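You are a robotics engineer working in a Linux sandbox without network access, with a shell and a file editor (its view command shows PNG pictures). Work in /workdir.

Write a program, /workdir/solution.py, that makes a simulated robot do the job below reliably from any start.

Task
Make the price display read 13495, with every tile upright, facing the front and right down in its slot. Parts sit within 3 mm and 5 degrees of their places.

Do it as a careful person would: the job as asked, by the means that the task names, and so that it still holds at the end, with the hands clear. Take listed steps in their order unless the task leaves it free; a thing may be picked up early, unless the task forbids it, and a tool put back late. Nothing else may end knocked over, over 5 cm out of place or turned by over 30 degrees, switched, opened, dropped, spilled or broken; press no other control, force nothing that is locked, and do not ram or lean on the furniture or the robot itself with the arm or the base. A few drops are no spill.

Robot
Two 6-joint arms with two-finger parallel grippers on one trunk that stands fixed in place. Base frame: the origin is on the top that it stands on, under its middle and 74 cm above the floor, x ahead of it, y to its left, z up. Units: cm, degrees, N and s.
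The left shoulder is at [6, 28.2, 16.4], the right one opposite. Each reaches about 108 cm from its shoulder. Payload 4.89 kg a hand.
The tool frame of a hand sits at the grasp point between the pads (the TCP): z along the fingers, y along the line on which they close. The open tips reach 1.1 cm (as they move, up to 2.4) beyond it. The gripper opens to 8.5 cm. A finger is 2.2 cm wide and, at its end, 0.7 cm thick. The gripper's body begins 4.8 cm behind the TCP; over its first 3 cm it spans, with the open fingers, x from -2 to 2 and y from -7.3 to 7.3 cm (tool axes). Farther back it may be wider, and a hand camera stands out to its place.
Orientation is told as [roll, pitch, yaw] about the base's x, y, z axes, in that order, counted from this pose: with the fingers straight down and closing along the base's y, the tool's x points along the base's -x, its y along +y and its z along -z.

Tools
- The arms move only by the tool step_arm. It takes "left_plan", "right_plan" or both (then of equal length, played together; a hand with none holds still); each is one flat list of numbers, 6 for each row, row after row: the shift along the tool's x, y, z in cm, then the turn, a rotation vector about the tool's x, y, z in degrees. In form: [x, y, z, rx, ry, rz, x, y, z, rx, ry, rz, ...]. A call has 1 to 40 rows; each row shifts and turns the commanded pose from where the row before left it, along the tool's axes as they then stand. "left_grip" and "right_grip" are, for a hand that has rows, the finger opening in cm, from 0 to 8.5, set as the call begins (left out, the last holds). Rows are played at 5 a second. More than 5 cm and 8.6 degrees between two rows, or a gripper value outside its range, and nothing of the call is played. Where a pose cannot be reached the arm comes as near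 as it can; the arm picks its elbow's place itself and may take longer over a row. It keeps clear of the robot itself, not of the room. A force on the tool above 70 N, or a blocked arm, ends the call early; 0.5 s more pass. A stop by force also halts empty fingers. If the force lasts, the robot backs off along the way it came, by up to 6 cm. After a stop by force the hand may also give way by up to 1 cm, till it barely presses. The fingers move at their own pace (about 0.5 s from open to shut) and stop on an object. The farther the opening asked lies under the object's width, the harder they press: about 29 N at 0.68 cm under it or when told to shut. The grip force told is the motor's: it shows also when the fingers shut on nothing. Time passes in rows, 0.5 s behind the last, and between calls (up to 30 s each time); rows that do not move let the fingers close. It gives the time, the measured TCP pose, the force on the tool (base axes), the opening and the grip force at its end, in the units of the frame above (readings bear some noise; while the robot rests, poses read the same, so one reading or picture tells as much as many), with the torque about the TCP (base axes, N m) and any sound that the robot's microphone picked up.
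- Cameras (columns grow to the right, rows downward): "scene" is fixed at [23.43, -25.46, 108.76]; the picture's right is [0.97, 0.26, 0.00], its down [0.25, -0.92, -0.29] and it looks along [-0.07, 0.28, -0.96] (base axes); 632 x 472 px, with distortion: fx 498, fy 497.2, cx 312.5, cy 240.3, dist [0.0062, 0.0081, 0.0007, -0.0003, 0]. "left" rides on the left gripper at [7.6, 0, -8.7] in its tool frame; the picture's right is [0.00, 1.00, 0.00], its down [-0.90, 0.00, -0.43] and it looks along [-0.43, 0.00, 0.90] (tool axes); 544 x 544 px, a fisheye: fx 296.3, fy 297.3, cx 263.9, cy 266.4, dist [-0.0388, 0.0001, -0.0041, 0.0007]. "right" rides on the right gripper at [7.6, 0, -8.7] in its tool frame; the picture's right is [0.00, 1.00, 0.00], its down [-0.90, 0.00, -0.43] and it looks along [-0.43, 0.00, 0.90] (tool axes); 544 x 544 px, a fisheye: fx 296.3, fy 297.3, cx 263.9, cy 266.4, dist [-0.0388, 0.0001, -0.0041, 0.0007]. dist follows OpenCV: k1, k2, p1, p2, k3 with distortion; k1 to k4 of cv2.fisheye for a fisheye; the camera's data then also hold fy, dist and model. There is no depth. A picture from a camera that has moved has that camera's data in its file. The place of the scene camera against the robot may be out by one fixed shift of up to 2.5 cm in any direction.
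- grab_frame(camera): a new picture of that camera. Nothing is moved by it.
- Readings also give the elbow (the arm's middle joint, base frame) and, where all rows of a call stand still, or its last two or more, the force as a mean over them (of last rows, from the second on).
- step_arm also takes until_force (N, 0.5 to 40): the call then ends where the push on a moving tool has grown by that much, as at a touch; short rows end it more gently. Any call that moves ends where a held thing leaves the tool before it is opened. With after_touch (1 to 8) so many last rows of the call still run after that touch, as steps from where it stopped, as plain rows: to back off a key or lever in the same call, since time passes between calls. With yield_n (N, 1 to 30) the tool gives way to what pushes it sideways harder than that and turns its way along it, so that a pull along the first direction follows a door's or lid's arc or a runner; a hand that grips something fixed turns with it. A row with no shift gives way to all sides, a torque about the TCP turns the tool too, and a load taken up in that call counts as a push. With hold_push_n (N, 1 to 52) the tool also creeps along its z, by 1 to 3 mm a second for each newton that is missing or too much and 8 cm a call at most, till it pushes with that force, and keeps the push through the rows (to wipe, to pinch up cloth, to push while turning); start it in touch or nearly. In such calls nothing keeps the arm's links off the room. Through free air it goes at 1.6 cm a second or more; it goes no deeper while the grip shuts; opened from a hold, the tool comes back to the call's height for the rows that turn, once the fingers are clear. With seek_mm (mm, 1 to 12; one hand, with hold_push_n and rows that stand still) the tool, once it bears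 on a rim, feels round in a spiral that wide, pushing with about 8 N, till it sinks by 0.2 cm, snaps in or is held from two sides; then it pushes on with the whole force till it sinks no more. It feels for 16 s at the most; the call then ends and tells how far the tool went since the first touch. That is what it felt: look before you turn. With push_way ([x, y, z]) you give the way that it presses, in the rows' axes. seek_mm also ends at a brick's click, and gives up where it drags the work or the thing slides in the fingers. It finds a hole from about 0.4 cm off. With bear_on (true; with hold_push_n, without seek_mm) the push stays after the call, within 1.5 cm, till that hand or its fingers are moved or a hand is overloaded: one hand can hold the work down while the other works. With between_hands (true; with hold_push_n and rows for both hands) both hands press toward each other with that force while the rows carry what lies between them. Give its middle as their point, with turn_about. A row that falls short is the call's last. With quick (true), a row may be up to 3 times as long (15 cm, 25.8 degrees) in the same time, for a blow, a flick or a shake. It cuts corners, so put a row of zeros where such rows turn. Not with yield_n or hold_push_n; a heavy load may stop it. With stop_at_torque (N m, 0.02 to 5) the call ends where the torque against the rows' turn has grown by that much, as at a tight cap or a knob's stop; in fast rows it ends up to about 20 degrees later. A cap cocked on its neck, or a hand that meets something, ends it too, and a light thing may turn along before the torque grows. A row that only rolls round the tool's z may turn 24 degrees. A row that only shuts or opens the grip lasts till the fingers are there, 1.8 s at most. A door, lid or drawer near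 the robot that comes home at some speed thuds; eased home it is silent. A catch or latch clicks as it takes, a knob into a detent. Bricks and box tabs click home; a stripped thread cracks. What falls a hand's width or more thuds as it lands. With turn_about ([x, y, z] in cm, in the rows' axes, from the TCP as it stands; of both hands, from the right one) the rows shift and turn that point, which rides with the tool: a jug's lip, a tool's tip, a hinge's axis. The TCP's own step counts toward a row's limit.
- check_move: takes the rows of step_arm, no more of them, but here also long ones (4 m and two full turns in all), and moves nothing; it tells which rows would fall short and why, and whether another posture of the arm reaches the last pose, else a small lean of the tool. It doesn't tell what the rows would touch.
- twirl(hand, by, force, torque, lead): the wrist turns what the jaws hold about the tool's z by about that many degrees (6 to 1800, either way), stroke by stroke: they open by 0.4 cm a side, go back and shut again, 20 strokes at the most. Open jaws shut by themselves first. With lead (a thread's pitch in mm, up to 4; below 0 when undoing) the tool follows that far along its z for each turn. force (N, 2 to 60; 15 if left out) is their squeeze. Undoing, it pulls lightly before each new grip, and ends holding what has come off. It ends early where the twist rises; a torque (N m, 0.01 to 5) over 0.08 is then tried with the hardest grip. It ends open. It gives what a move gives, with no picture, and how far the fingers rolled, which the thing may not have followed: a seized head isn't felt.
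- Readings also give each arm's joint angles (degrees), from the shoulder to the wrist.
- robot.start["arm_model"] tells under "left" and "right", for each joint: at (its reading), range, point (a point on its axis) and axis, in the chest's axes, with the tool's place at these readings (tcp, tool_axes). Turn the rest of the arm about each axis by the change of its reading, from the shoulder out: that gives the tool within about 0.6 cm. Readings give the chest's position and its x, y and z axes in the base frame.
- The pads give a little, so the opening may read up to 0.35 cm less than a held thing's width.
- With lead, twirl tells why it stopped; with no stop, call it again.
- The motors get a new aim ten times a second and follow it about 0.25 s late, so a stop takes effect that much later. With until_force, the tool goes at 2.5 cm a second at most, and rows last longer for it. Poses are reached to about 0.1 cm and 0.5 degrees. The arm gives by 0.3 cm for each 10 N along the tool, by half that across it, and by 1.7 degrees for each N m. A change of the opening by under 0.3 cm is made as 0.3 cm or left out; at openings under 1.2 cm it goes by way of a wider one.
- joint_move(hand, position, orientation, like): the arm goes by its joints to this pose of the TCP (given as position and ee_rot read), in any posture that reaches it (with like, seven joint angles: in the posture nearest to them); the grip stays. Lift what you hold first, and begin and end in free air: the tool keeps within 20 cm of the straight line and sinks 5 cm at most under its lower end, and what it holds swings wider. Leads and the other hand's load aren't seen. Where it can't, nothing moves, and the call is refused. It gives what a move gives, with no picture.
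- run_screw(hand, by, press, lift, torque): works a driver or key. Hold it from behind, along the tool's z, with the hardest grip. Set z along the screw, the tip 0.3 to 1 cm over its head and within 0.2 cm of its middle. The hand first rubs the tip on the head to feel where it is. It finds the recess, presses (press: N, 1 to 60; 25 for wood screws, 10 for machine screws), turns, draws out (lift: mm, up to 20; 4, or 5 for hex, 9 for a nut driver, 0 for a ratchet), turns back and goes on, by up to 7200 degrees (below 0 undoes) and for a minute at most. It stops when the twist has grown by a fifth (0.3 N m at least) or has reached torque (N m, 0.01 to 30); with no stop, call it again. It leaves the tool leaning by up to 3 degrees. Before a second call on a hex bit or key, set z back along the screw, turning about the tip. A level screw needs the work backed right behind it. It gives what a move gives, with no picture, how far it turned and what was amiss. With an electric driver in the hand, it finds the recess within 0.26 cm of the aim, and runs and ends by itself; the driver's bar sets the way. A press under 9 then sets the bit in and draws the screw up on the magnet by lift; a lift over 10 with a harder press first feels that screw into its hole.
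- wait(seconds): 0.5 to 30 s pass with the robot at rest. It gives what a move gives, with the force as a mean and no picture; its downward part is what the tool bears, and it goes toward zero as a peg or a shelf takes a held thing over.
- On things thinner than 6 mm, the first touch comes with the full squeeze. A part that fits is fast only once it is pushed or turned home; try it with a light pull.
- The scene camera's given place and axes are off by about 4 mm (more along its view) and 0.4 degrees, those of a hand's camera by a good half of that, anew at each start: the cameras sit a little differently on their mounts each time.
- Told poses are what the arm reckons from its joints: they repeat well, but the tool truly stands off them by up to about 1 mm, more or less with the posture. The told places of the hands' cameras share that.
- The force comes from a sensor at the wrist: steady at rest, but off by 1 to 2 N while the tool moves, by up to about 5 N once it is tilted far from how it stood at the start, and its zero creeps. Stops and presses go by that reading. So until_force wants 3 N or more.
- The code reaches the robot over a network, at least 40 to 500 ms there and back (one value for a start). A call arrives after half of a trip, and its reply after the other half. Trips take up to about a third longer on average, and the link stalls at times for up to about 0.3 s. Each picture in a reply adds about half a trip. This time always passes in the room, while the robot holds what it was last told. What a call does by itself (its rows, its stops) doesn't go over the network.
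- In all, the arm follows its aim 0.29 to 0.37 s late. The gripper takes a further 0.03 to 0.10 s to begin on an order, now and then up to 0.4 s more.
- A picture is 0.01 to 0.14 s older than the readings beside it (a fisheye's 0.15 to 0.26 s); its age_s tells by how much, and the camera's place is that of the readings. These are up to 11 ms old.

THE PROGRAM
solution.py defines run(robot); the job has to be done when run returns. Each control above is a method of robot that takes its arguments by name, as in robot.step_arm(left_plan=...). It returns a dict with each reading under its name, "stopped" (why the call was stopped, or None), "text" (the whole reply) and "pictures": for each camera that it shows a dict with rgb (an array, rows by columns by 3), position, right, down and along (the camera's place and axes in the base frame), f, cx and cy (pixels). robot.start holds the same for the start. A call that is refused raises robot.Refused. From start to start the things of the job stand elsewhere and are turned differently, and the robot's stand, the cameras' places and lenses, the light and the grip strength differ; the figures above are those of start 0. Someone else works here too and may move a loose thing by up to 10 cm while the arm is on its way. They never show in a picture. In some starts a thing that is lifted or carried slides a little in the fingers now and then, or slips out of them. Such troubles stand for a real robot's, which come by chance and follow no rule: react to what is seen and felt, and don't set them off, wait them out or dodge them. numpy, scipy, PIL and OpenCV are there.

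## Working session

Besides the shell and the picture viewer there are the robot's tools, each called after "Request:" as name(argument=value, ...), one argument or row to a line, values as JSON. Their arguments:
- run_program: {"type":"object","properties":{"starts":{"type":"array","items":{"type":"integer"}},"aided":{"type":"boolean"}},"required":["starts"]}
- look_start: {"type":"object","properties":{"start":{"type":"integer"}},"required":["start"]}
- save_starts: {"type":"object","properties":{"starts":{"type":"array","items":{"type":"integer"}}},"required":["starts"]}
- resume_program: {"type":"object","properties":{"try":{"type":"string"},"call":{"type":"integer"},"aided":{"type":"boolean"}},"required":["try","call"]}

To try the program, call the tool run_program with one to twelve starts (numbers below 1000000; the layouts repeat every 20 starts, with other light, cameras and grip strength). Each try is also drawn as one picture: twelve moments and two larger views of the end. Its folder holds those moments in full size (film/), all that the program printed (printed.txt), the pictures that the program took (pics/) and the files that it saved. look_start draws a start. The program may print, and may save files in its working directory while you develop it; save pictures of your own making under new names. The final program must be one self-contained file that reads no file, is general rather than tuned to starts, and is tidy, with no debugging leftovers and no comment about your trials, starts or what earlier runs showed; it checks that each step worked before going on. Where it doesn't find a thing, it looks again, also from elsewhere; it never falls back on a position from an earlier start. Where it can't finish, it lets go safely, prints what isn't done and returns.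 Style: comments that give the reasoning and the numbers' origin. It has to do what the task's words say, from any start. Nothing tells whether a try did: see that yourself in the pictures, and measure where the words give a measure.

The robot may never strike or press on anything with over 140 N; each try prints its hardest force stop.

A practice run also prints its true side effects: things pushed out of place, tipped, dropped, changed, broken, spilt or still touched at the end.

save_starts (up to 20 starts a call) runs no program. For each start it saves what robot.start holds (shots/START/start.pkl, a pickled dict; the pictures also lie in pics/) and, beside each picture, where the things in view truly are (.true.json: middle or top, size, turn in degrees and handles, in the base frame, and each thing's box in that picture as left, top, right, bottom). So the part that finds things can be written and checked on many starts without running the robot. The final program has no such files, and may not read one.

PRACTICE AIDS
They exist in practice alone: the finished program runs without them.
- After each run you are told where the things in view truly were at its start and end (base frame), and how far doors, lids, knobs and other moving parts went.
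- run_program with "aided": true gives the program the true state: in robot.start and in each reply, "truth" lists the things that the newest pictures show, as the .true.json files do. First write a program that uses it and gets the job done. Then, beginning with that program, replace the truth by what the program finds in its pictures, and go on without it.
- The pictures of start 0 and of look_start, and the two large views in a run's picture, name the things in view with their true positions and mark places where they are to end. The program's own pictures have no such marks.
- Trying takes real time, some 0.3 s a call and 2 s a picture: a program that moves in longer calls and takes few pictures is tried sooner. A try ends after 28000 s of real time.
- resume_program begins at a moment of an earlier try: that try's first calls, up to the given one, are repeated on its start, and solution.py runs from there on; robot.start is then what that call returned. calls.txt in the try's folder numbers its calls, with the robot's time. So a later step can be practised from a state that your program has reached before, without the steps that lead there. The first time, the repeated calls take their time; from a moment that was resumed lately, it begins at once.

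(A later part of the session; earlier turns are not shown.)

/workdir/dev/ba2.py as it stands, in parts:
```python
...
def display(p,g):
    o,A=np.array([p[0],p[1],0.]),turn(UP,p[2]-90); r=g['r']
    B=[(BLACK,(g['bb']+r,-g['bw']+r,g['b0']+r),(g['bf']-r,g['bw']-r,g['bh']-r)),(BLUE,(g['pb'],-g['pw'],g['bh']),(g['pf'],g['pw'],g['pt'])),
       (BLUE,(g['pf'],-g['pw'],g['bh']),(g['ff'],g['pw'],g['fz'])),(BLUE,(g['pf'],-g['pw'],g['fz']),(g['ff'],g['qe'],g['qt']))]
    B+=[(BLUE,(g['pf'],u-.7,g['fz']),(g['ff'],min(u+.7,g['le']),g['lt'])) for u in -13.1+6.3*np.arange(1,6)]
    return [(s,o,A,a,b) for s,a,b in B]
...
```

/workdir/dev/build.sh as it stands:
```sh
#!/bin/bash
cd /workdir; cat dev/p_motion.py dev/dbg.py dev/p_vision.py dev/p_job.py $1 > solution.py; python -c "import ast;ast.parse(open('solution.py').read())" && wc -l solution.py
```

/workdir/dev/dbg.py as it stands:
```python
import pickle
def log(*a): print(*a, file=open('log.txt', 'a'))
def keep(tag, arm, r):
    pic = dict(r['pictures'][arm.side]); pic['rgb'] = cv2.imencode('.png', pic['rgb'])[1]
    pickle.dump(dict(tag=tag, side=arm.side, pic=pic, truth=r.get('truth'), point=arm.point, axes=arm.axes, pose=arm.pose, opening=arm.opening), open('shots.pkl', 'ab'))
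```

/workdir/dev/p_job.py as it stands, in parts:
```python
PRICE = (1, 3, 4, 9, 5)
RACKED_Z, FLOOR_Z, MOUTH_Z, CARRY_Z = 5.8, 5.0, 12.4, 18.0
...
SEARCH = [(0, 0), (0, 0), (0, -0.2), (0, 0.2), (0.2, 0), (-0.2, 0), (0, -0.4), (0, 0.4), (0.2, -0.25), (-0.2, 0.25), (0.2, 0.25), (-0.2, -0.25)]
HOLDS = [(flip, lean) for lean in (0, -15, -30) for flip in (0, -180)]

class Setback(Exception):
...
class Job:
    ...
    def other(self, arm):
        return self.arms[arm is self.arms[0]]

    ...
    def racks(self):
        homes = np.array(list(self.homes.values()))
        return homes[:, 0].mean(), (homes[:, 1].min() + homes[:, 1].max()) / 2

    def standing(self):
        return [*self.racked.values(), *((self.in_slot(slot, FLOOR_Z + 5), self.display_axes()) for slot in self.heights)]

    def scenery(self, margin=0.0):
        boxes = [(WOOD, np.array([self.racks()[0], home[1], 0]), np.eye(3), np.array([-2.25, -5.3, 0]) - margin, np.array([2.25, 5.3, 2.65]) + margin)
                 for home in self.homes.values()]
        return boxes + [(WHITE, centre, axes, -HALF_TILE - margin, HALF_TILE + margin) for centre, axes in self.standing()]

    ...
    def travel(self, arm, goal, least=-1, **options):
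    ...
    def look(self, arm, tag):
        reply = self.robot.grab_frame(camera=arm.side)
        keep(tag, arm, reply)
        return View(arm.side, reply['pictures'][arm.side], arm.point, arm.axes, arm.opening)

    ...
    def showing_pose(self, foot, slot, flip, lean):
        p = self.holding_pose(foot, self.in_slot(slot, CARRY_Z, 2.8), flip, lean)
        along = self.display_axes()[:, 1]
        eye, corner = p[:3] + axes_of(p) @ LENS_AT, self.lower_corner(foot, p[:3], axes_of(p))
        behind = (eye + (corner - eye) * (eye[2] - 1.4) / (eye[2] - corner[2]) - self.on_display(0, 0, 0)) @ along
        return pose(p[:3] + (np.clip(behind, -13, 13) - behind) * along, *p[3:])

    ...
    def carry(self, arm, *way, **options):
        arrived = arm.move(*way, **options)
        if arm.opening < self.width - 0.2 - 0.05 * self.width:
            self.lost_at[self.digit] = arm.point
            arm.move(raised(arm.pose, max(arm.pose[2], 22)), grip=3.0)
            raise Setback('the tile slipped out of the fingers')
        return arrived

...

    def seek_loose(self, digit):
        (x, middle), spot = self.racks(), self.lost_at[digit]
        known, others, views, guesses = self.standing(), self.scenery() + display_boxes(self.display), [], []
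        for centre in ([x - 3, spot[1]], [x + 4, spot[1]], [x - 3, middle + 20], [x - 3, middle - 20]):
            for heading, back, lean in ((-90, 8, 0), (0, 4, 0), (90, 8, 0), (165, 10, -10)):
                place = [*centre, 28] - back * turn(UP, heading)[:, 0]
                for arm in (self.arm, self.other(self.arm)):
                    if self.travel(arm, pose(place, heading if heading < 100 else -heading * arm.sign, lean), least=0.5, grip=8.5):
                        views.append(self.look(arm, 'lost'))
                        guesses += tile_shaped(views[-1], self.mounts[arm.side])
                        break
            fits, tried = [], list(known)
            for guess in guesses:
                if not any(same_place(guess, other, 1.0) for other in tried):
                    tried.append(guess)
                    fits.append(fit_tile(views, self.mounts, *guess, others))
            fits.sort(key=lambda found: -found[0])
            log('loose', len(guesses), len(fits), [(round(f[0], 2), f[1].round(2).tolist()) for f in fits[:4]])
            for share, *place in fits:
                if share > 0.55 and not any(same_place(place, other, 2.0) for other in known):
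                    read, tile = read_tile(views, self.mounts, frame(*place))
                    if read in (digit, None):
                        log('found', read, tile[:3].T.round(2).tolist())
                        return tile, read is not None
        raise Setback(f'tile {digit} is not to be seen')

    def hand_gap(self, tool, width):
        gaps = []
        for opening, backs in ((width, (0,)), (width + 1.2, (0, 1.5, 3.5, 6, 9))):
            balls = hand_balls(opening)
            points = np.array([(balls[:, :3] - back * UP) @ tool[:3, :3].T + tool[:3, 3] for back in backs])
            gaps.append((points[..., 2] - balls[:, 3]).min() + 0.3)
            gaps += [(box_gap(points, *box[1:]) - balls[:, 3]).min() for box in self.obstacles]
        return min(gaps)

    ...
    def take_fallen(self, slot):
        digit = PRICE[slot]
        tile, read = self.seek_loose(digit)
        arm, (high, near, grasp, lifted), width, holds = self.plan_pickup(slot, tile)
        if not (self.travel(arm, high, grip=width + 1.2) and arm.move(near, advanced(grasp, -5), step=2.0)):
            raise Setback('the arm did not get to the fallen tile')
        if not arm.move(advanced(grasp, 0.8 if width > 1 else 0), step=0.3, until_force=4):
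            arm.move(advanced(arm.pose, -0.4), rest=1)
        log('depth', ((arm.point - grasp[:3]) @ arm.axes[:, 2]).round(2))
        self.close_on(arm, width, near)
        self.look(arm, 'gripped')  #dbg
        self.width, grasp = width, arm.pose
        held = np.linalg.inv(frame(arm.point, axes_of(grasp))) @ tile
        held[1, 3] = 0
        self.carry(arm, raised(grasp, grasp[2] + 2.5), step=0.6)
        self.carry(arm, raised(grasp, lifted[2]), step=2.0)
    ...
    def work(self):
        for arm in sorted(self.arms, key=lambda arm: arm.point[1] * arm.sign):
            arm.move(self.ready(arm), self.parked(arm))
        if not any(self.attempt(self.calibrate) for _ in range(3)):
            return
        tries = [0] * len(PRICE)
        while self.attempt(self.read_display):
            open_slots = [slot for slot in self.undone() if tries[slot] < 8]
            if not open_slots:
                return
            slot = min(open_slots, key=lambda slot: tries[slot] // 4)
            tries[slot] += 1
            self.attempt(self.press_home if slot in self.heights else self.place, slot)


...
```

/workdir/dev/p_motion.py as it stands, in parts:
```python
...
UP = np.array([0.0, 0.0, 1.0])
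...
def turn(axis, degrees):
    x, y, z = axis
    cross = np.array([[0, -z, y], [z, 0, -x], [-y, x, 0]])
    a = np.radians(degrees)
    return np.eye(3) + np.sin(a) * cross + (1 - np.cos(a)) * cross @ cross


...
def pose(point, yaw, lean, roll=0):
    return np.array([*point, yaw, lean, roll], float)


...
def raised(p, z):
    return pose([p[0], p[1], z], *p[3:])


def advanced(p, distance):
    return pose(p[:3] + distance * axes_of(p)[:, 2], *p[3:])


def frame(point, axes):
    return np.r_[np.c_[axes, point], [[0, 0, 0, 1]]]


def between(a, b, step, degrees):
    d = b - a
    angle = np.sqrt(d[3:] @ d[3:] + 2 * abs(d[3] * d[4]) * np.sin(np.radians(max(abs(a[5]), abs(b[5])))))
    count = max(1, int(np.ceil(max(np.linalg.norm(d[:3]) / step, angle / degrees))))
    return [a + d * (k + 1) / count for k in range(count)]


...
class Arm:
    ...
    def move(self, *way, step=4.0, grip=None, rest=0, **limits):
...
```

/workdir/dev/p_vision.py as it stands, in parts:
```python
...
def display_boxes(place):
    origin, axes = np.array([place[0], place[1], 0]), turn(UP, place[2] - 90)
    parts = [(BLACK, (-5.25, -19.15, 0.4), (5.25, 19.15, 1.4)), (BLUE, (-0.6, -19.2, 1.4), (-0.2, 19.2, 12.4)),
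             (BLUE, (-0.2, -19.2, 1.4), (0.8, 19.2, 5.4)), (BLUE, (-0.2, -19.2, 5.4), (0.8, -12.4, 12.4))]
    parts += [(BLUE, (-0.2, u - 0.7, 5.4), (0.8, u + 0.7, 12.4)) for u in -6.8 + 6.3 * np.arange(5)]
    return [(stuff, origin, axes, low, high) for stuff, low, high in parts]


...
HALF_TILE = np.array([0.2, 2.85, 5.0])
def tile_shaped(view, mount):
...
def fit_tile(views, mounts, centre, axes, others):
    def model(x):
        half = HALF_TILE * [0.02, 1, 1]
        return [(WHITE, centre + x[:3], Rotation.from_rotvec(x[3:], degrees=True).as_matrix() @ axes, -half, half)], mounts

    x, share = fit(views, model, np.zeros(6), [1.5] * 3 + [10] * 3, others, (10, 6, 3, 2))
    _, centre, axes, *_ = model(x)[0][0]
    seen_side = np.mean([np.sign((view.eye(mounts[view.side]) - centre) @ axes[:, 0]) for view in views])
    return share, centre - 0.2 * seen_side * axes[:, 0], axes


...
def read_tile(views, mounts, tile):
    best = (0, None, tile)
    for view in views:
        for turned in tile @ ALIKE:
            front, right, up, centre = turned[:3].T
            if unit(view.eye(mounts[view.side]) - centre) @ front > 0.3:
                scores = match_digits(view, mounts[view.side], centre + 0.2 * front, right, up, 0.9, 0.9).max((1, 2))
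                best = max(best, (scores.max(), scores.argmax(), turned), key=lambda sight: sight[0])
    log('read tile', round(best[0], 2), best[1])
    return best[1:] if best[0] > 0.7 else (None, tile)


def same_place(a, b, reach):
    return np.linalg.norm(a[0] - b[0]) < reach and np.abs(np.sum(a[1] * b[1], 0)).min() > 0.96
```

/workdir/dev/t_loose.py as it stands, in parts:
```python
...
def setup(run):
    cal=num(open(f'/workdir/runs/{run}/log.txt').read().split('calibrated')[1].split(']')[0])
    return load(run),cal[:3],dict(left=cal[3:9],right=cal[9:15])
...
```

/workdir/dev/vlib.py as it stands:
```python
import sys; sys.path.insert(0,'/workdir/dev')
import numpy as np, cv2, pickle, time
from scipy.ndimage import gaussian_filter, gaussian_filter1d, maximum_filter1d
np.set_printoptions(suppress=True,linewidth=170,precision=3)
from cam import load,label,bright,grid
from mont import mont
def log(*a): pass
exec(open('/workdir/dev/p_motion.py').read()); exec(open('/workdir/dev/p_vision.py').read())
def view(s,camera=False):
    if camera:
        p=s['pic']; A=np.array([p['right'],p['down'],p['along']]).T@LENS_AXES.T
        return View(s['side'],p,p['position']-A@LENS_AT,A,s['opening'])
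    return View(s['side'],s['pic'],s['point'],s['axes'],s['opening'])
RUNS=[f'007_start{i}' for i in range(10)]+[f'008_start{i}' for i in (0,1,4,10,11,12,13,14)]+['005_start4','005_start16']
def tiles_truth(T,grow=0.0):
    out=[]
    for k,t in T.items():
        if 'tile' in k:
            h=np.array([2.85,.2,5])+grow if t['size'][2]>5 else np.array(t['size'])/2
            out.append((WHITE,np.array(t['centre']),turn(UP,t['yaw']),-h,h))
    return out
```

```bash
cd /workdir && cp dev/p_job.py dev/p_job_v3.py && python - <<'E'
import re
p='dev/p_vision.py'; s=open(p).read()
s=s.replace("""                best = max(best, (scores.max(), scores.argmax(), turned), key=lambda sight: sight[0])
    log('read tile'""","""                best = max(best, *((scores[digit], digit, turned) for digit in PRICE), key=lambda sight: sight[0])
    log('read tile'""")
s=s.replace("""    return share, centre - 0.2 * seen_side * axes[:, 0], axes
""","""    centre = centre - 0.2 * seen_side * axes[:, 0]
    if centre[2] - np.abs(axes[2]) @ HALF_TILE < -0.6:
        return 0, centre, axes
    if abs(axes[2, 0]) > np.cos(np.radians(5)) and centre[2] < 0.6:
        centre[2], axes = 0.2, Rotation.align_vectors(np.sign(axes[2, 0]) * UP, axes[:, 0])[0].as_matrix() @ axes
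    return share, centre, axes
""")
open(p,'w').write(s)
p='dev/p_job.py'; s=open(p).read()
old=s[s.index("    def seek_loose"):s.index("    def hand_gap")]
new='''    def seek_loose(self, digit):
        (x, middle), spot = self.racks(), self.lost_at[digit]
        known, others, views = self.standing(), self.scenery() + display_boxes(self.display), []
        for centre in ([x - 3, spot[1]], [x - 3, middle + 20], [x - 3, middle - 20], [self.display[0] - 6, spot[1]]):
            for ring in LOOKOUTS:
                guesses, tried, fits = [], list(known), []
                for heading, back, height, lean in ring:
                    place = [*centre, height] - back * turn(UP, heading)[:, 0]
                    for arm in (self.arm, self.other(self.arm)):
                        if self.travel(arm, pose(place, heading if heading < 150 else -heading * arm.sign, lean), least=0.5, grip=8.5):
                            views.append(self.look(arm, 'lost'))
                            guesses += tile_shaped(views[-1], self.mounts[arm.side])
                            break
                for guess in guesses:
                    if not any(same_place(guess, other, 1.0) for other in tried):
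                        tried.append(guess)
                        fits.append(fit_tile(views[-8:], self.mounts, *guess, others))
                fits.sort(key=lambda found: -found[0])
                log('loose', len(guesses), len(fits), [(round(float(f[0]), 2), f[1].round(2).tolist()) for f in fits[:4]])
                for share, *place in fits:
                    if share > 0.6 and not any(same_place(place, other, 2.0) for other in known):
                        read, tile = read_tile(views[-8:], self.mounts, frame(*place))
                        if read in (digit, None):
                            log('found', read, tile[:3].T.round(2).tolist())
                            return tile, read is not None
        raise Setback(f'tile {digit} is not to be seen')

'''
s=s.replace(old,new)
s=s.replace("HOLDS = [","""LOOKOUTS = [[(-90, 8, 28, 0), (0, 4, 28, 0), (90, 8, 28, 0), (165, 10, 28, -10)],
            [(-135, 14, 23, -20), (-45, 12, 23, -15), (45, 12, 23, -15), (135, 14, 23, -20)]]
HOLDS = [""",1)
s=s.replace("balls[:, 3]).min() + 0.3)","balls[:, 3]).min() + 0.15)")
s=s.replace("arm.move(advanced(arm.pose, -0.4), rest=1)","arm.move(advanced(arm.pose, -0.1), rest=1)")
open(p,'w').write(s)
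E
cat > dev/e_hook.py <<'E'

_sight = Job.sight_foot
def _dropping(self, arm, slot, foot, flip, lean, felt):
    if not hasattr(self, 'dropped'):
        self.dropped, self.rng = set(), np.random.default_rng(int(abs(self.display[0]) * 1000) + SEED)
        self.slots = self.rng.choice(5, COUNT, replace=False)
    if slot not in self.dropped and slot in self.slots:
        self.dropped.add(slot)
        show = self.showing_pose(foot, slot, flip, lean); top = raised(arm.pose, show[2])
        way = between(arm.pose, top, 3, 8) + between(top, show, 3, 8)
        k = self.rng.integers(2, len(way) - 1)
        self.carry(arm, *way[:k], step=3.1)
        arm.move(*way[k:k + 3], step=3.1, grip=1.0, rest=1)
        log('DROP', PRICE[slot], arm.point, k, len(way))
        self.carry(arm, arm.pose, grip=0.0, rest=2)
    return _sight(self, arm, slot, foot, flip, lean, felt)
Job.sight_foot = _dropping
SEED, COUNT, TRIES = 0, 2, 3
E
sed -i 's/if tries\[slot\] < 8\]/if tries[slot] < TRIES]/; s/^PRICE = (1, 3, 4, 9, 5)/PRICE = (1, 3, 4, 9, 5)\nTRIES = 8/' dev/p_job.py; sed -i 's/TRIES = 0, 2, 3/TRIES = 0, 2, 5/' dev/e_hook.py; dev/build.sh dev/e_hook.py
cat > dev/rsum.py <<'E'
import sys,glob,re,os
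for d in sorted(glob.glob(f'/workdir/runs/{sys.argv[1]}_start*'),key=lambda d:int(d.split('start')[1])):
    print('##',d.split('/')[-1],open(d+'/printed.txt').read().strip().split('\n')[-1][:70])
    out=''
    for i,l in enumerate(open(d+'/log.txt').read().split('\n')):
        if l.startswith('DROP'): out+='\n  L%d drop '%i+l[5]+': '
        elif l.startswith('SETBACK') and 'slipped' not in l and 'does not stand' not in l: out+=' !'+l[8:48]+'! '
        elif l.startswith('SETBACK') and 'slipped' in l: out+='s '
        elif l.startswith('loose'): out+='L'+(re.findall(r'\[\(([\d.]+)',l) or ['-'])[0]+' '
        elif l.startswith('found'):
            A=eval(l[l.index('['):]); import math
            out+='F(%s z%.1f tilt%d roll%d) '%(l.split()[1],A[3][2],math.degrees(math.acos(min(1,abs(A[2][2])))),math.degrees(math.asin(abs(A[1][2]))))
        elif l.startswith('=== pickup'): out+='P'+l.split(']')[1].split()[0]+' '
        elif l.startswith('lowered'): out+='ok '
        elif l.startswith('BLOCKED'): out+='B '
        elif l.startswith('put back'): out+='pb '
    print('  ',out.strip())
E
```

```text
1109 solution.py
```

Request:
run_program(
  starts=[1,2,3,5,6,7,9,10],
  aided=true,
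)

```text
start 1: the program ran to its end; ended at 656 s after 275 calls; force stops 0; side effects: none; picture: runs/013_start1/film.png
truly, at the start (base frame, cm): price display middle [23.6, 7.0, 6.2], turned 91.0 degrees; digit one tile middle [33.8, 19.7, 5.8], turned 90.0 degrees; digit three tile middle [34.2, 42.2, 5.8], turned 90.0 degrees; digit four tile middle [34.2, -7.3, 5.8], turned 90.0 degrees; digit nine tile middle [34.2, -22.3, 5.8], turned 90.0 degrees; digit five tile middle [33.8, 34.7, 5.8], turned 90.0 degrees; digit two tile middle [34.2, -14.8, 5.8], turned 90.0 degrees; digit seven tile middle [33.8, 0.3, 5.8], turned 90.0 degrees; digit eight tile middle [33.8, 27.2, 5.8], turned 90.0 degrees
truly, at the end (base frame, cm): price display middle [23.5, 7.0, 6.2], turned 91.0 degrees; digit one tile middle [24.0, -3.1, 10.0], turned 91.0 degrees; digit three tile middle [23.8, 3.3, 10.0], turned 91.0 degrees; digit four tile middle [23.7, 9.6, 10.0], turned 91.0 degrees; digit nine tile middle [23.6, 15.9, 10.0], turned 91.0 degrees; digit five tile middle [23.5, 22.3, 10.0], turned 91.0 degrees
Setback: the tile slipped out of the fingers
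Setback: tile 4 does not stand in its rack
Setback: the digit on the fallen tile cannot be read
Setback: the tile slipped out of the fingers
Setback: tile 9 does not stand in its rack
Done.

start 2: the program ran to its end; ended at 598 s after 235 calls; force stops 0; side effects: none; picture: runs/013_start2/film.png
truly, at the start (base frame, cm): price display middle [20.3, 4.8, 6.2], turned 94.0 degrees; digit one tile middle [33.8, 19.7, 5.8], turned 90.0 degrees; digit three tile middle [34.2, 42.2, 5.8], turned 90.0 degrees; digit four tile middle [34.2, -7.3, 5.8], turned 90.0 degrees; digit nine tile middle [34.2, -22.3, 5.8], turned 90.0 degrees; digit five tile middle [33.8, 34.7, 5.8], turned 90.0 degrees; digit seven tile middle [33.8, 0.3, 5.8], turned 90.0 degrees; digit two tile middle [34.2, -14.8, 5.8], turned 90.0 degrees; digit eight tile middle [33.8, 27.2, 5.8], turned 90.0 degrees
truly, at the end (base frame, cm): price display middle [20.3, 4.8, 6.2], turned 94.0 degrees; digit one tile middle [21.2, -5.1, 10.0], turned 94.0 degrees; digit three tile middle [20.8, 1.2, 10.0], turned 94.0 degrees; digit four tile middle [20.4, 7.5, 10.0], turned 94.0 degrees; digit nine tile middle [20.0, 13.8, 10.0], turned 94.0 degrees; digit five tile middle [19.6, 20.1, 10.0], turned 94.0 degrees
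Setback: the tile slipped out of the fingers
Setback: tile 1 does not stand in its rack
Setback: the tile slipped out of the fingers
Setback: tile 5 does not stand in its rack
Done.

start 3: the program ran to its end; ended at 634 s after 322 calls; force stops 0; side effects: none; picture: runs/013_start3/film.png
truly, at the start (base frame, cm): price display middle [18.3, 3.1, 6.2], turned 103.0 degrees; digit one tile middle [33.8, 14.7, 5.8], turned 90.0 degrees; digit three tile middle [34.2, 37.2, 5.8], turned 90.0 degrees; digit four tile middle [34.2, -12.3, 5.8], turned 90.0 degrees; digit nine tile middle [34.2, -27.3, 5.8], turned 90.0 degrees; digit five tile middle [33.8, 29.7, 5.8], turned 90.0 degrees; digit seven tile middle [33.8, -4.7, 5.8], turned 90.0 degrees; digit two tile middle [34.2, -19.8, 5.8], turned 90.0 degrees; digit eight tile middle [33.8, 22.2, 5.8], turned 90.0 degrees
truly, at the end (base frame, cm): price display middle [18.3, 3.1, 6.2], turned 103.0 degrees; digit one tile middle [20.8, -6.6, 10.0], turned 103.0 degrees; digit three tile middle [19.4, -0.4, 10.0], turned 103.0 degrees; digit four tile middle [34.4, -3.3, 5.7], turned 180.0 degrees; digit nine tile middle [16.5, 11.9, 10.0], turned 103.0 degrees; digit five tile middle [15.2, 18.1, 10.0], turned 103.0 degrees
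Setback: the tile slipped out of the fingers
Setback: tile 1 does not stand in its rack
Setback: the tile slipped out of the fingers
Setback: tile 4 did not find its slot
Setback: tile 4 does not stand in its rack
Setback: the fingers have no room to take the fallen tile
Setback: the fingers have no room to take the fallen tile
Not done: digits [4] are not down in their slots.

start 5: the program ran to its end; ended at 472 s after 192 calls; force stops 0; side effects: none; picture: runs/013_start5/film.png
truly, at the start (base frame, cm): price display middle [24.4, -1.2, 6.2], turned 77.0 degrees; digit one tile middle [38.8, 9.7, 5.8], turned 90.0 degrees; digit three tile middle [39.2, 32.2, 5.8], turned 90.0 degrees; digit four tile middle [39.2, -17.3, 5.8], turned 90.0 degrees; digit nine tile middle [39.2, -32.3, 5.8], turned 90.0 degrees; digit five tile middle [38.8, 24.7, 5.8], turned 90.0 degrees; digit eight tile middle [38.8, 17.2, 5.8], turned 90.0 degrees; digit two tile middle [39.2, -24.8, 5.8], turned 90.0 degrees; digit seven tile middle [38.8, -9.7, 5.8], turned 90.0 degrees
truly, at the end (base frame, cm): price display middle [24.4, -1.2, 6.2], turned 77.0 degrees; digit one tile middle [22.4, -11.0, 10.0], turned 77.0 degrees; digit three tile middle [23.8, -4.9, 10.0], turned 77.0 degrees; digit four tile middle [25.3, 1.3, 10.0], turned 77.0 degrees; digit nine tile middle [26.6, 7.4, 10.0], turned 77.0 degrees; digit five tile middle [28.1, 13.5, 10.0], turned 77.0 degrees
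Setback: the tile slipped out of the fingers
Setback: tile 1 does not stand in its rack
Setback: the tile slipped out of the fingers
Done.

start 6: the program ran to its end; ended at 595 s after 238 calls; force stops 0; side effects: none; picture: runs/013_start6/film.png
truly, at the start (base frame, cm): price display middle [28.9, 1.5, 6.2], turned 81.0 degrees; digit one tile middle [43.8, 14.8, 5.8], turned 90.0 degrees; digit three tile middle [44.2, 37.3, 5.8], turned 90.0 degrees; digit four tile middle [44.2, -12.2, 5.8], turned 90.0 degrees; digit nine tile middle [44.2, -27.2, 5.8], turned 90.0 degrees; digit five tile middle [43.8, 29.8, 5.8], turned 90.0 degrees; digit two tile middle [44.2, -19.7, 5.8], turned 90.0 degrees; digit seven tile middle [43.8, -4.7, 5.8], turned 90.0 degrees; digit eight tile middle [43.8, 22.3, 5.8], turned 90.0 degrees
truly, at the end (base frame, cm): price display middle [28.9, 1.5, 6.2], turned 81.0 degrees; digit one tile middle [27.6, -8.5, 10.0], turned 81.0 degrees; digit three tile middle [28.6, -2.2, 10.0], turned 81.0 degrees; digit four tile middle [29.6, 4.0, 10.0], turned 82.0 degrees; digit nine tile middle [30.5, 10.3, 10.0], turned 81.0 degrees; digit five tile middle [31.5, 16.5, 10.0], turned 81.0 degrees
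Setback: the tile slipped out of the fingers
Setback: tile 1 does not stand in its rack
Setback: the tile slipped out of the fingers
Setback: tile 9 does not stand in its rack
Done.

start 7: the program ran to its end; ended at 525 s after 221 calls; force stops 0; side effects: none; picture: runs/013_start7/film.png
truly, at the start (base frame, cm): price display middle [23.8, 1.9, 6.2], turned 76.0 degrees; digit one tile middle [38.8, 9.7, 5.8], turned 90.0 degrees; digit three tile middle [39.2, 32.2, 5.8], turned 90.0 degrees; digit four tile middle [39.2, -17.3, 5.8], turned 90.0 degrees; digit nine tile middle [39.2, -32.3, 5.8], turned 90.0 degrees; digit five tile middle [38.8, 24.7, 5.8], turned 90.0 degrees; digit seven tile middle [38.8, -9.7, 5.8], turned 90.0 degrees; digit two tile middle [39.2, -24.8, 5.8], turned 90.0 degrees; digit eight tile middle [38.8, 17.2, 5.8], turned 90.0 degrees
truly, at the end (base frame, cm): price display middle [23.8, 1.9, 6.2], turned 76.0 degrees; digit one tile middle [21.4, -7.9, 10.0], turned 76.0 degrees; digit three tile middle [23.0, -1.7, 10.0], turned 76.0 degrees; digit four tile middle [24.7, 4.3, 10.0], turned 76.0 degrees; digit nine tile middle [26.2, 10.5, 10.0], turned 76.0 degrees; digit five tile middle [27.8, 16.7, 10.0], turned 76.0 degrees
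Setback: the tile slipped out of the fingers
Setback: tile 3 does not stand in its rack
Setback: the tile slipped out of the fingers
Setback: tile 4 does not stand in its rack
Done.

start 9: the program ran to its end; ended at 504 s after 217 calls; force stops 0; side effects: none; picture: runs/013_start9/film.png
truly, at the start (base frame, cm): price display middle [15.3, 7.1, 6.2], turned 94.0 degrees; digit one tile middle [28.8, 19.8, 5.8], turned 90.0 degrees; digit three tile middle [29.2, 42.3, 5.8], turned 90.0 degrees; digit four tile middle [29.2, -7.2, 5.8], turned 90.0 degrees; digit nine tile middle [29.2, -22.2, 5.8], turned 90.0 degrees; digit five tile middle [28.8, 34.8, 5.8], turned 90.0 degrees; digit eight tile middle [28.8, 27.3, 5.8], turned 90.0 degrees; digit seven tile middle [28.8, 0.3, 5.8], turned 90.0 degrees; digit two tile middle [29.2, -14.7, 5.8], turned 90.0 degrees
truly, at the end (base frame, cm): price display middle [15.3, 7.1, 6.2], turned 94.0 degrees; digit one tile middle [16.3, -3.0, 10.0], turned 94.0 degrees; digit three tile middle [21.2, -5.7, 1.6], turned 179.0 degrees; digit four tile middle [15.3, 9.6, 10.0], turned 94.0 degrees; digit nine tile middle [14.9, 16.0, 10.0], turned 94.0 degrees; digit five tile middle [14.4, 22.3, 10.0], turned 94.0 degrees
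Setback: the tile slipped out of the fingers
Setback: tile 3 does not stand in its rack
Setback: the fingers have no room to take the fallen tile
Setback: the fingers have no room to take the fallen tile
Setback: the tile slipped out of the fingers
Setback: tile 9 does not stand in its rack
Setback: the fingers did not close on the tile
Setback: the fingers have no room to take the fallen tile
Not done: digits [3] are not down in their slots.

start 10: the program ran to its end; ended at 522 s after 210 calls; force stops 0; side effects: none; picture: runs/013_start10/film.png
truly, at the start (base frame, cm): price display middle [17.2, 8.1, 6.2], turned 96.0 degrees; digit one tile middle [28.8, 19.8, 5.8], turned 90.0 degrees; digit three tile middle [29.2, 42.3, 5.8], turned 90.0 degrees; digit four tile middle [29.2, -7.2, 5.8], turned 90.0 degrees; digit nine tile middle [29.2, -22.2, 5.8], turned 90.0 degrees; digit five tile middle [28.8, 34.8, 5.8], turned 90.0 degrees; digit eight tile middle [28.8, 27.3, 5.8], turned 90.0 degrees; digit two tile middle [29.2, -14.7, 5.8], turned 90.0 degrees; digit seven tile middle [28.8, 0.3, 5.8], turned 90.0 degrees
truly, at the end (base frame, cm): price display middle [17.2, 8.1, 6.2], turned 96.0 degrees; digit one tile middle [18.4, -1.9, 10.0], turned 96.0 degrees; digit three tile middle [17.7, 4.4, 10.0], turned 96.0 degrees; digit four tile middle [17.1, 10.8, 10.0], turned 96.0 degrees; digit nine tile middle [16.6, 17.1, 10.0], turned 96.0 degrees; digit five tile middle [23.8, 43.5, 0.2], turned 180.0 degrees
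Setback: the tile slipped out of the fingers
Setback: tile 9 does not stand in its rack
Setback: the tile slipped out of the fingers
Setback: tile 5 does not stand in its rack
Setback: the fingers have no room to take the fallen tile
Setback: the fingers have no room to take the fallen tile
Setback: the fingers have no room to take the fallen tile
Not done: digits [5] are not down in their slots.
```

```bash
cd /workdir; python dev/rsum.py 013
```

```text
## 013_start1 Done.
   ok ok 
  L98 drop 4: s L0.72 F(None z5.9 tilt42 roll0) P5.7  !the digit on the fallen tile cannot be r! L0.88 F(4 z3.6 tilt43 roll0) P5.7 ok 
  L238 drop 9: s L0.9 F(None z1.0 tilt81 roll2) P5.7 ok ok
## 013_start2 Done.
   L48 drop 1: s L0.72 L0.76 F(1 z3.3 tilt90 roll90) P0.4 B ok ok ok ok 
  L222 drop 5: s L0.91 F(None z2.1 tilt70 roll2) P5.7 ok
## 013_start3 Not done: digits [4] are not down in their slots.
   L48 drop 1: s L0.91 F(1 z1.3 tilt77 roll1) P5.7 ok ok 
  L148 drop 4: s B B B B B B B B B B B B pb pb pb pb pb pb pb pb pb pb pb  !tile 4 did not find its slot! L0.73 F(4 z5.6 tilt89 roll90)  !the fingers have no room to take the fal! ok ok L0.47 L0.67 F(4 z5.6 tilt89 roll90)  !the fingers have no room to take the fal!
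## 013_start5 Done.
   L48 drop 1: s L0.91 F(None z1.9 tilt72 roll4) P5.7 ok ok ok ok 
  L210 drop 5: s ok
## 013_start6 Done.
   L48 drop 1: s L0.79 F(None z2.8 tilt78 roll3) P5.7 ok ok ok 
  L181 drop 9: s L0.55 L0.76 F(9 z3.2 tilt89 roll90) P0.4 B ok ok
## 013_start7 Done.
   ok 
  L72 drop 3: s L0.91 F(3 z0.2 tilt90 roll0) P5.7 ok 
  L151 drop 4: s L0.92 F(None z0.2 tilt90 roll0) P5.7 ok ok ok
## 013_start9 Not done: digits [3] are not down in their slots.
   ok 
  L73 drop 3: s L0.92 F(3 z1.6 tilt89 roll0)  !the fingers have no room to take the fal! L0.92 F(3 z1.6 tilt89 roll1)  !the fingers have no room to take the fal! ok 
  L159 drop 9: s L0.93 F(9 z0.2 tilt90 roll0) P5.7  !the fingers did not close on the tile! L0.92 F(9 z0.2 tilt90 roll0) P5.7 ok ok L0.91 F(3 z1.6 tilt89 roll0)  !the fingers have no room to take the fal!
## 013_start10 Not done: digits [5] are not down in their slots.
   ok ok ok 
  L124 drop 9: s L0.9 F(None z0.9 tilt82 roll2) P5.7 ok 
  L217 drop 5: s L0.9 F(None z0.2 tilt90 roll0)  !the fingers have no room to take the fal! L0.91 F(None z0.2 tilt90 roll0)  !the fingers have no room to take the fal! L0.89 F(None z0.2 tilt90 roll0)  !the fingers have no room to take the fal!
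```

```bash
cd /workdir && sed -n 148,185p runs/013_start3/log.txt | cut -c1-190; cd dev; python - <<'E'
from t_loose import *
ims=[]
S,disp,M=setup('013_start3')
k=[i for i,s in enumerate(S) if s['tag']=='inspect']
print([(i,S[i]['tag']) for i in range(k[1],min(k[1]+16,len(S)))])
i=k[4] if len(k)>4 else k[-1]
for j in k: print(j,S[j]['T'].get('digit four tile'))
E
```

```text
move right [ 28.95  -5.31  27.19 -84.48   0.     0.  ] -> [28.94 -5.31 27.21] [0.0, 0.0, -84.5] F [ 0.9 -0.1  0.1] op 1.01 t 272.2   
DROP 4 [28.94 -5.31 27.21] 5 13
move right [ 28.95  -5.31  27.19 -84.48   0.     0.  ] -> [28.95 -5.32 27.21] [0.0, 0.0, -84.5] F [ 0.6 -0.1  0.2] op 0.0 t 273.7   
move right [ 28.95  -5.31  27.19 -84.48   0.     0.  ] -> [28.95 -5.32 27.21] [0.0, 0.0, -84.5] F [0.6 0.  0.1] op 3.0 t 274.8   
SETBACK the tile slipped out of the fingers
travel right [ 37.7   7.8  24.  172.  -40.    0. ] room 13.1 1
move right [ 37.73   7.8   24.   172.   -40.     0.  ] -> [37.83  7.84 24.  ] [-0.1, -40.1, 172.1] F [-1.4 -0.8  0.7] op 3.0 t 282.5   
refit [ 0.06 -0.05 -0.18] [ 18.33   3.12 103.19] share 0.76
   slot 0 1 0.95 0.94 height -0.02
   slot 1 3 0.95 0.96 height -0.03
=== plan 2 right -180 0 room 5.3
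travel right [ 43.4 -12.2  20.  -90.    0.    0. ] room 14.5 1
move right [ 43.41 -12.21  20.   -90.     0.     0.  ] -> [ 43.41 -12.18  20.07] [0.0, 0.0, -89.9] F [0.1 0.2 0.5] op 3.0 t 291.2   
inspect 4 4 0.57 0.91 [ 33.67 -11.28   5.81] [-17.3   0.3   0.5]
move right [ 33.65 -11.37  16.   -89.42  17.28   0.  ] -> [ 33.65 -11.31  15.98] [0.2, 17.3, -89.4] F [ 0.1  0.8 -0.2] op 3.0 t 292.6   
move right [ 33.65 -11.37  10.13 -89.42  17.28   0.  ] -> [ 33.7  -11.31  10.06] [0.0, 17.2, -89.4] F [0.3 0.7 0. ] op 3.0 t 295.6   
move right [ 33.65 -11.37  10.13 -89.42  17.28   0.  ] -> [ 33.8 -11.3  10.1] [0.6, 17.3, -89.4] F [3.9 1.2 0.4] op 0.39 t 297.1   
move right [ 33.65 -11.37  12.63 -89.42  17.28   0.  ] -> [ 33.68 -11.31  12.6 ] [0.0, 17.2, -89.4] F [ 0.1  0.6 -0.8] op 0.39 t 298.4   
move right [ 19.71  10.37  26.22 -76.81   0.     0.  ] -> [19.71 10.48 26.14] [0.3, -0.2, -76.8] F [ 0.5 -0.2  0.5] op 0.39 t 302.2   
drop 0
refit [ 0.    0.09 -0.15] [ 18.34   3.21 103.04] share 0.73
move right [ 17.01   9.83  24.72 -76.96   0.     0.  ] -> [17.01  9.88 24.69] [-0.2, -0.2, -76.9] F [0.7 0.2 0.3] op 0.39 t 303.7   
move right [ 17.01   9.83  21.82 -76.96   0.     0.  ] -> [17.01  9.83 21.85] [0.3, 0.3, -76.9] F [0.1 0.  0.2] op 0.39 t 305.9   
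refit [-0.01  0.01 -0.04] [ 18.32   3.22 103.  ] share 0.79
move right [ 17.     9.84  21.42 -77.     0.     0.  ] -> [17.    9.84 21.44] [0.3, 0.3, -76.9] F [0.4 0.1 0.3] op 0.39 t 307.2   
move right [ 17.     9.84  19.22 -77.     0.     0.  ] -> [17.06  9.8  20.69] [-0.1, -0.5, -77.3] F [ 0.6 -2.3  1.1] op 0.39 t 309.1 stopped in row 7 (right hand): the force on the tool chan
move right [ 17.     9.84  20.7  -77.     0.     0.  ] -> [17.06  9.81 20.7 ] [-0.1, -0.5, -77.3] F [ 0.7 -2.2  1. ] op 0.39 t 310.4   
BLOCKED 2 (0, 0) error 0.12 [ 0.7 -2.2  1. ]
move right [ 17.     9.84  21.9  -77.     0.     0.  ] -> [17.05  9.86 21.88] [-0.1, 0.1, -77.3] F [ 0.3  0.1 -0.1] op 0.39 t 311.2   
move right [ 19.73  10.47  26.34 -77.     0.     0.  ] -> [19.72 10.48 26.33] [-0.1, 0.1, -76.8] F [-0.2 -0.1  0.3] op 0.39 t 312.9   
drop 0
refit [-0.07 -0.   -0.03] [ 18.25   3.22 102.97] share 0.73
move right [ 16.93   9.83  24.84 -77.03   0.     0.  ] -> [16.9   9.84 24.77] [-0.1, 0.1, -76.8] F [0.4 0.1 0.2] op 0.39 t 314.4   
move right [ 16.93   9.83  21.94 -77.03   0.     0.  ] -> [16.9   9.85 21.99] [-0.1, 0.1, -77.3] F [ 0.  -0.1  0. ] op 0.39 t 316.6   
refit [0.01 0.01 0.01] [ 18.26   3.23 102.97] share 0.8
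move right [ 16.94   9.85  21.54 -77.03   0.     0.  ] -> [16.93  9.84 21.54] [-0.1, 0.1, -77.3] F [ 0.  -0.2  0.6] op 0.39 t 317.9   
move right [ 16.94   9.85  19.34 -77.03   0.     0.  ] -> [17.03  9.82 20.66] [0.0, -0.5, -76.8] F [ 0.7 -1.9  0.9] op 0.39 t 320.1 stopped in row 8 (right hand): the force on the tool chang
move right [ 16.94   9.85  20.66 -77.03   0.     0.  ] -> [16.97  9.81 20.72] [0.2, -0.5, -76.9] F [ 1.8 -2.8  1.9] op 0.39 t 321.4   
[(15, 'inspect'), (16, 'read'), (17, 'lost'), (18, 'lost'), (19, 'lost'), (20, 'lost'), (21, 'gripped'), (22, 'over'), (23, 'over'), (24, 'front'), (25, 'hover'), (26, 'read'), (27, 'inspect'), (28, 'front'), (29, 'hover'), (30, 'read')]
13 {'name': 'digit four tile', 'centre': [34.2, -12.3, 5.8], 'size': [5.7, 0.4, 10.0], 'yaw': 90.0, 'tilt': 2, 'foot_top_z': [0.8, 10.8]}
15 {'name': 'digit four tile', 'centre': [34.2, -12.3, 5.8], 'size': [5.7, 0.4, 10.0], 'yaw': 90.0, 'tilt': 2, 'foot_top_z': [0.8, 10.8]}
27 {'name': 'digit four tile', 'centre': [34.2, -12.3, 5.8], 'size': [5.7, 0.4, 10.0], 'yaw': 90.0, 'tilt': 2, 'foot_top_z': [0.8, 10.8]}
31 {'name': 'digit four tile', 'centre': [34.2, -12.3, 5.8], 'size': [5.7, 0.4, 10.0], 'yaw': 90.0, 'tilt': 2, 'foot_top_z': [0.8, 10.8]}
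33 {'name': 'digit four tile', 'centre': [34.1, -11.1, 6.6], 'size': [5.7, 0.4, 10.0], 'yaw': 91.0, 'tilt': 21, 'foot_top_z': [0.9, 12.3]}
49 {'name': 'digit four tile', 'centre': [34.4, -3.3, 5.7], 'size': [5.7, 0.4, 10.0], 'yaw': 180.0, 'tilt': 90, 'foot_top_z': [2.8, 8.5]}
56 {'name': 'digit four tile', 'centre': [34.4, -3.3, 5.7], 'size': [5.7, 0.4, 10.0], 'yaw': 180.0, 'tilt': 90, 'foot_top_z': [2.8, 8.5]}
60 {'name': 'digit four tile', 'centre': [34.4, -3.3, 5.7], 'size': [5.7, 0.4, 10.0], 'yaw': 180.0, 'tilt': 90, 'foot_top_z': [2.8, 8.5]}
```

```bash
cd /workdir && sed -n 112,160p runs/013_start1/log.txt | grep -v "^travel" | cut -c1-170 | head -48; sed -n 176,192p runs/013_start9/log.txt | cut -c1-170
```

```text
SETBACK tile 4 does not stand in its rack
move right [ 43.58   7.41  24.   171.29 -40.     0.  ] -> [43.54  7.44 23.98] [0.2, -40.0, 171.0] F [0.5 0.4 1.6] op 2.99 t 210.7   
refit [-0.01 -0.03  0.36] [23.57  6.93 91.64] share 0.77
   slot 0 1 0.94 0.94 height -0.03
   slot 1 3 0.95 0.96 height -0.03
move right [ 31.14  12.81  28.   -90.     0.     0.  ] -> [31.15 12.8  28.  ] [0.0, -0.1, -89.9] F [0.8 0.5 0.3] op 8.52 t 219.1   
move right [27.14  4.81 28.    0.    0.    0.  ] -> [27.11  4.84 27.96] [0.3, -0.2, 0.0] F [0.8 0.6 0.3] op 8.52 t 223.0   
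move right [31.14 -3.19 28.   90.    0.    0.  ] -> [31.16 -3.2  27.95] [0.1, 0.1, 90.1] F [0.  0.7 0. ] op 8.52 t 227.0   
move right [ 40.8    2.22  28.   165.   -10.     0.  ] -> [40.81  2.23 28.03] [0.0, -10.1, 164.8] F [0.5 0.6 0.6] op 8.52 t 230.6   
loose 73 63 [(0.72, [25.77, -3.31, 5.92]), (0.59, [32.83, -16.5, 4.92]), (0.48, [34.35, 0.34, 7.66]), (0.46, [33.29, -15.39, 5.16])]
read tile 0.45 1
found None [[-0.73, -0.08, -0.68], [0.11, -0.99, 0.0], [-0.67, -0.07, 0.74], [25.77, -3.31, 5.92]]
pickup options 18 {'left': [(0, 0), (-180, 0), (0, -15), (-180, -15), (0, -30)], 'right': [(0, 0), (-180, 0), (0, -15), (-180, -15), (0, -30), (-180, -30)]}
=== pickup right [ 27.3  -3.1   6.6 186.2 -17.3   0.3] 5.7 gap 0.79 [[-0.5, 0.0, -0.87], [-0.0, 1.0, -0.0], [0.87, -0.0, -0.5], [-1.55, 0.0, -0.52]]
move right [ 29.91  -2.81  24.   186.25 -17.34   0.27] -> [29.95 -2.79 23.92] [0.5, -17.3, -174.0] F [0.4 0.6 0.9] op 6.92 t 237.0   
move right [ 28.73  -2.96  11.35 186.25 -17.34   0.27] -> [28.81 -2.95 11.38] [0.0, -17.5, -173.9] F [0.5 0.3 1.5] op 6.92 t 239.2   
move right [ 27.02  -3.17   5.82 186.25 -17.34   0.27] -> [27.05 -3.08  5.75] [0.0, -17.4, -173.9] F [0.8 0.4 1.5] op 6.92 t 243.9   
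depth 0.85
move right [ 27.02  -3.17   5.82 186.25 -17.34   0.27] -> [27.06 -3.1   5.78] [0.0, -17.5, -174.0] F [0.8 0.9 1.8] op 5.71 t 245.5   
move right [ 27.02  -3.17   8.32 186.25 -17.34   0.27] -> [27.05 -3.16  8.37] [0.0, -17.4, -173.9] F [0.9 0.4 0.6] op 5.68 t 247.4   
move right [ 27.02  -3.17  26.   186.25 -17.34   0.27] -> [27.   -3.16 26.05] [0.0, -17.4, -173.9] F [0.2 0.6 0.6] op 5.68 t 250.0   
meet 0 6 15.8 9.9 [ 40.  -1.  28.  90. -30.  -0.] [ 40.  10.  33. -90. -30.   0.]
move right [ 40.14  -1.24  27.58  90.   -29.99  -0.  ] -> [40.17 -1.25 27.66] [0.1, -30.2, 90.0] F [ 0.3  0.6 -0.3] op 5.68 t 253.9   
move left [ 40.14  13.7   39.72 -90.   -30.01   0.  ] -> [40.1  13.61 39.71] [0.1, -29.9, -89.7] F [ 0.   1.2 -1. ] op 2.99 t 259.1   
move left [ 40.14   9.7   32.79 -90.   -30.01   0.  ] -> [40.06  9.65 32.8 ] [0.0, -29.9, -90.2] F [-0.5  0.8 -0.4] op 2.99 t 260.7   
read tile 0 None
move left [ 40.14  13.7   39.72 -90.   -30.01   0.  ] -> [40.13 13.67 39.67] [-0.1, -30.3, -89.9] F [-0.9  1.  -0.9] op 2.99 t 262.1   
move left [ 56.   24.5  70.    0.  -70.    0. ] -> [55.94 24.51 70.06] [-0.5, -70.1, 0.2] F [ 0.4 -1.7 -0.6] op 2.99 t 267.2   
meet 0 6 14.6 4.1 [ 40.   0.  29. -90.  60.  -0.] [ 40.  11.  27. -90. -60.  -0.]
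move right [ 40.14   0.42  29.24 -90.    60.01  -0.  ] -> [40.16  0.41 29.24] [-0.2, 60.0, -89.9] F [ 1.   2.  -0.1] op 5.68 t 273.7   
move left [ 40.14  17.72  31.31 -90.   -59.99  -0.  ] -> [40.22 17.71 31.32] [0.0, -59.9, -89.9] F [-1.1  1.7 -0.9] op 2.99 t 279.2   
move left [ 40.14  10.79  27.31 -90.   -59.99  -0.  ] -> [40.08 10.8  27.27] [0.0, -59.9, -89.9] F [-0.5  1.6 -1.2] op 2.99 t 281.0   
read tile 0.02 1
move left [ 40.14  17.72  31.31 -90.   -59.99  -0.  ] -> [40.11 17.73 31.29] [0.1, -59.9, -89.8] F [-1.3  1.  -1.4] op 2.99 t 282.5   
move left [ 56.   24.5  70.    0.  -70.    0. ] -> [56.03 24.54 70.05] [-0.1, -70.1, -0.1] F [ 0.6 -2.4 -0.6] op 2.99 t 287.9   
meet 0 6 14.6 2.9 [ 40.  -1.  28.  90. -30.  -0.] [40. -1. 39. 90. 30. -0.]
move right [ 40.14  -1.24  27.58  90.   -29.99  -0.  ] -> [40.15 -1.22 27.63] [-0.3, -30.0, 90.0] F [0.2 1.1 0.4] op 5.68 t 294.4   
move left [40.14  3.31 45.72 90.   30.01 -0.  ] -> [40.14  3.29 45.74] [0.1, 30.1, 89.7] F [-0.4  1.1 -0.5] op 2.99 t 299.7   
move left [40.14 -0.69 38.79 90.   30.01 -0.  ] -> [40.15 -0.58 38.94] [0.0, 30.2, 90.1] F [0.  3.5 3.9] op 3.2 t 301.2   
read tile 0.04 1
move left [40.14  3.31 45.72 90.   30.01 -0.  ] -> [40.09  3.21 45.58] [0.0, 30.1, 90.2] F [-0.3  0.7 -1.2] op 2.99 t 302.6   
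move left [ 56.   24.5  70.    0.  -70.    0. ] -> [56.01 24.49 70.02] [0.6, -69.9, -0.4] F [ 0.2 -2.4 -0.6] op 2.99 t 307.8   
meet 0 6 14.6 7.0 [ 40.   0.  29. -90.  60.  -0.] [40.  5. 38. 90. 60.  0.]
refit [-0.02 -0.01  0.04] [15.33  7.02 94.5 ] share 0.69
   slot 0 1 0.94 0.94 height -0.01
   slot 2 4 0.94 0.94 height 0.06
travel right [ 26.1  -1.3  28.  -90.    0.    0. ] room 10.3 1
move right [ 26.06  -1.29  28.   -90.     0.     0.  ] -> [26.05 -1.26 27.97] [-0.1, 0.1, -89.9] F [ 0.7  0.3 -0.7] op 8.47 t 286.5   
travel right [22.1 -9.3 28.   0.   0.   0. ] room 12.0 1
move right [22.06 -9.29 28.    0.    0.    0.  ] -> [22.05 -9.32 27.98] [0.1, 0.0, -0.2] F [ 0.3  0.3 -0.4] op 8.47 t 290.4   
travel right [ 26.1 -17.3  28.   90.    0.    0. ] room 9.2 1
move right [ 26.06 -17.29  28.    90.     0.     0.  ] -> [ 26.08 -17.29  28.04] [-0.1, -0.2, 90.2] F [ 0.2  0.5 -0.6] op 8.47 t 294.2   
travel right [ 35.7 -11.9  28.  165.  -10.    0. ] room 12.5 1
move right [ 35.72 -11.88  28.   165.   -10.     0.  ] -> [ 35.74 -11.86  27.94] [0.2, -10.0, 164.9] F [-0.2 -0.4 -0.4] op 8.47 t 297.7   
loose 73 43 [(0.93, [21.26, -5.69, 1.58]), (0.93, [21.06, -16.38, 0.2]), (0.93, [21.06, -16.38, 0.2]), (0.93, [21.26, -5.69, 1.58])]
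read tile 0.97 3
read tile 0.97 9
found 9 [[0.0, 0.0, 1.0], [-0.11, 0.99, 0.0], [-0.99, -0.11, 0.0], [21.06, -16.38, 0.2]]
pickup options 8 {'left': [(0, 0), (-180, 0), (0, -15), (0, -30)], 'right': [(0, 0), (-180, 0), (0, -15), (0, -30)]}
=== pickup right [ 21.1 -16.4   2.1   6.2   0.    0. ] 5.7 gap 0.21 [[0.0, -0.0, 1.0], [0.0, 1.0, -0.0], [-1.0, -0.0, -0.0], [1.86, -0.0, 0.0]]
```

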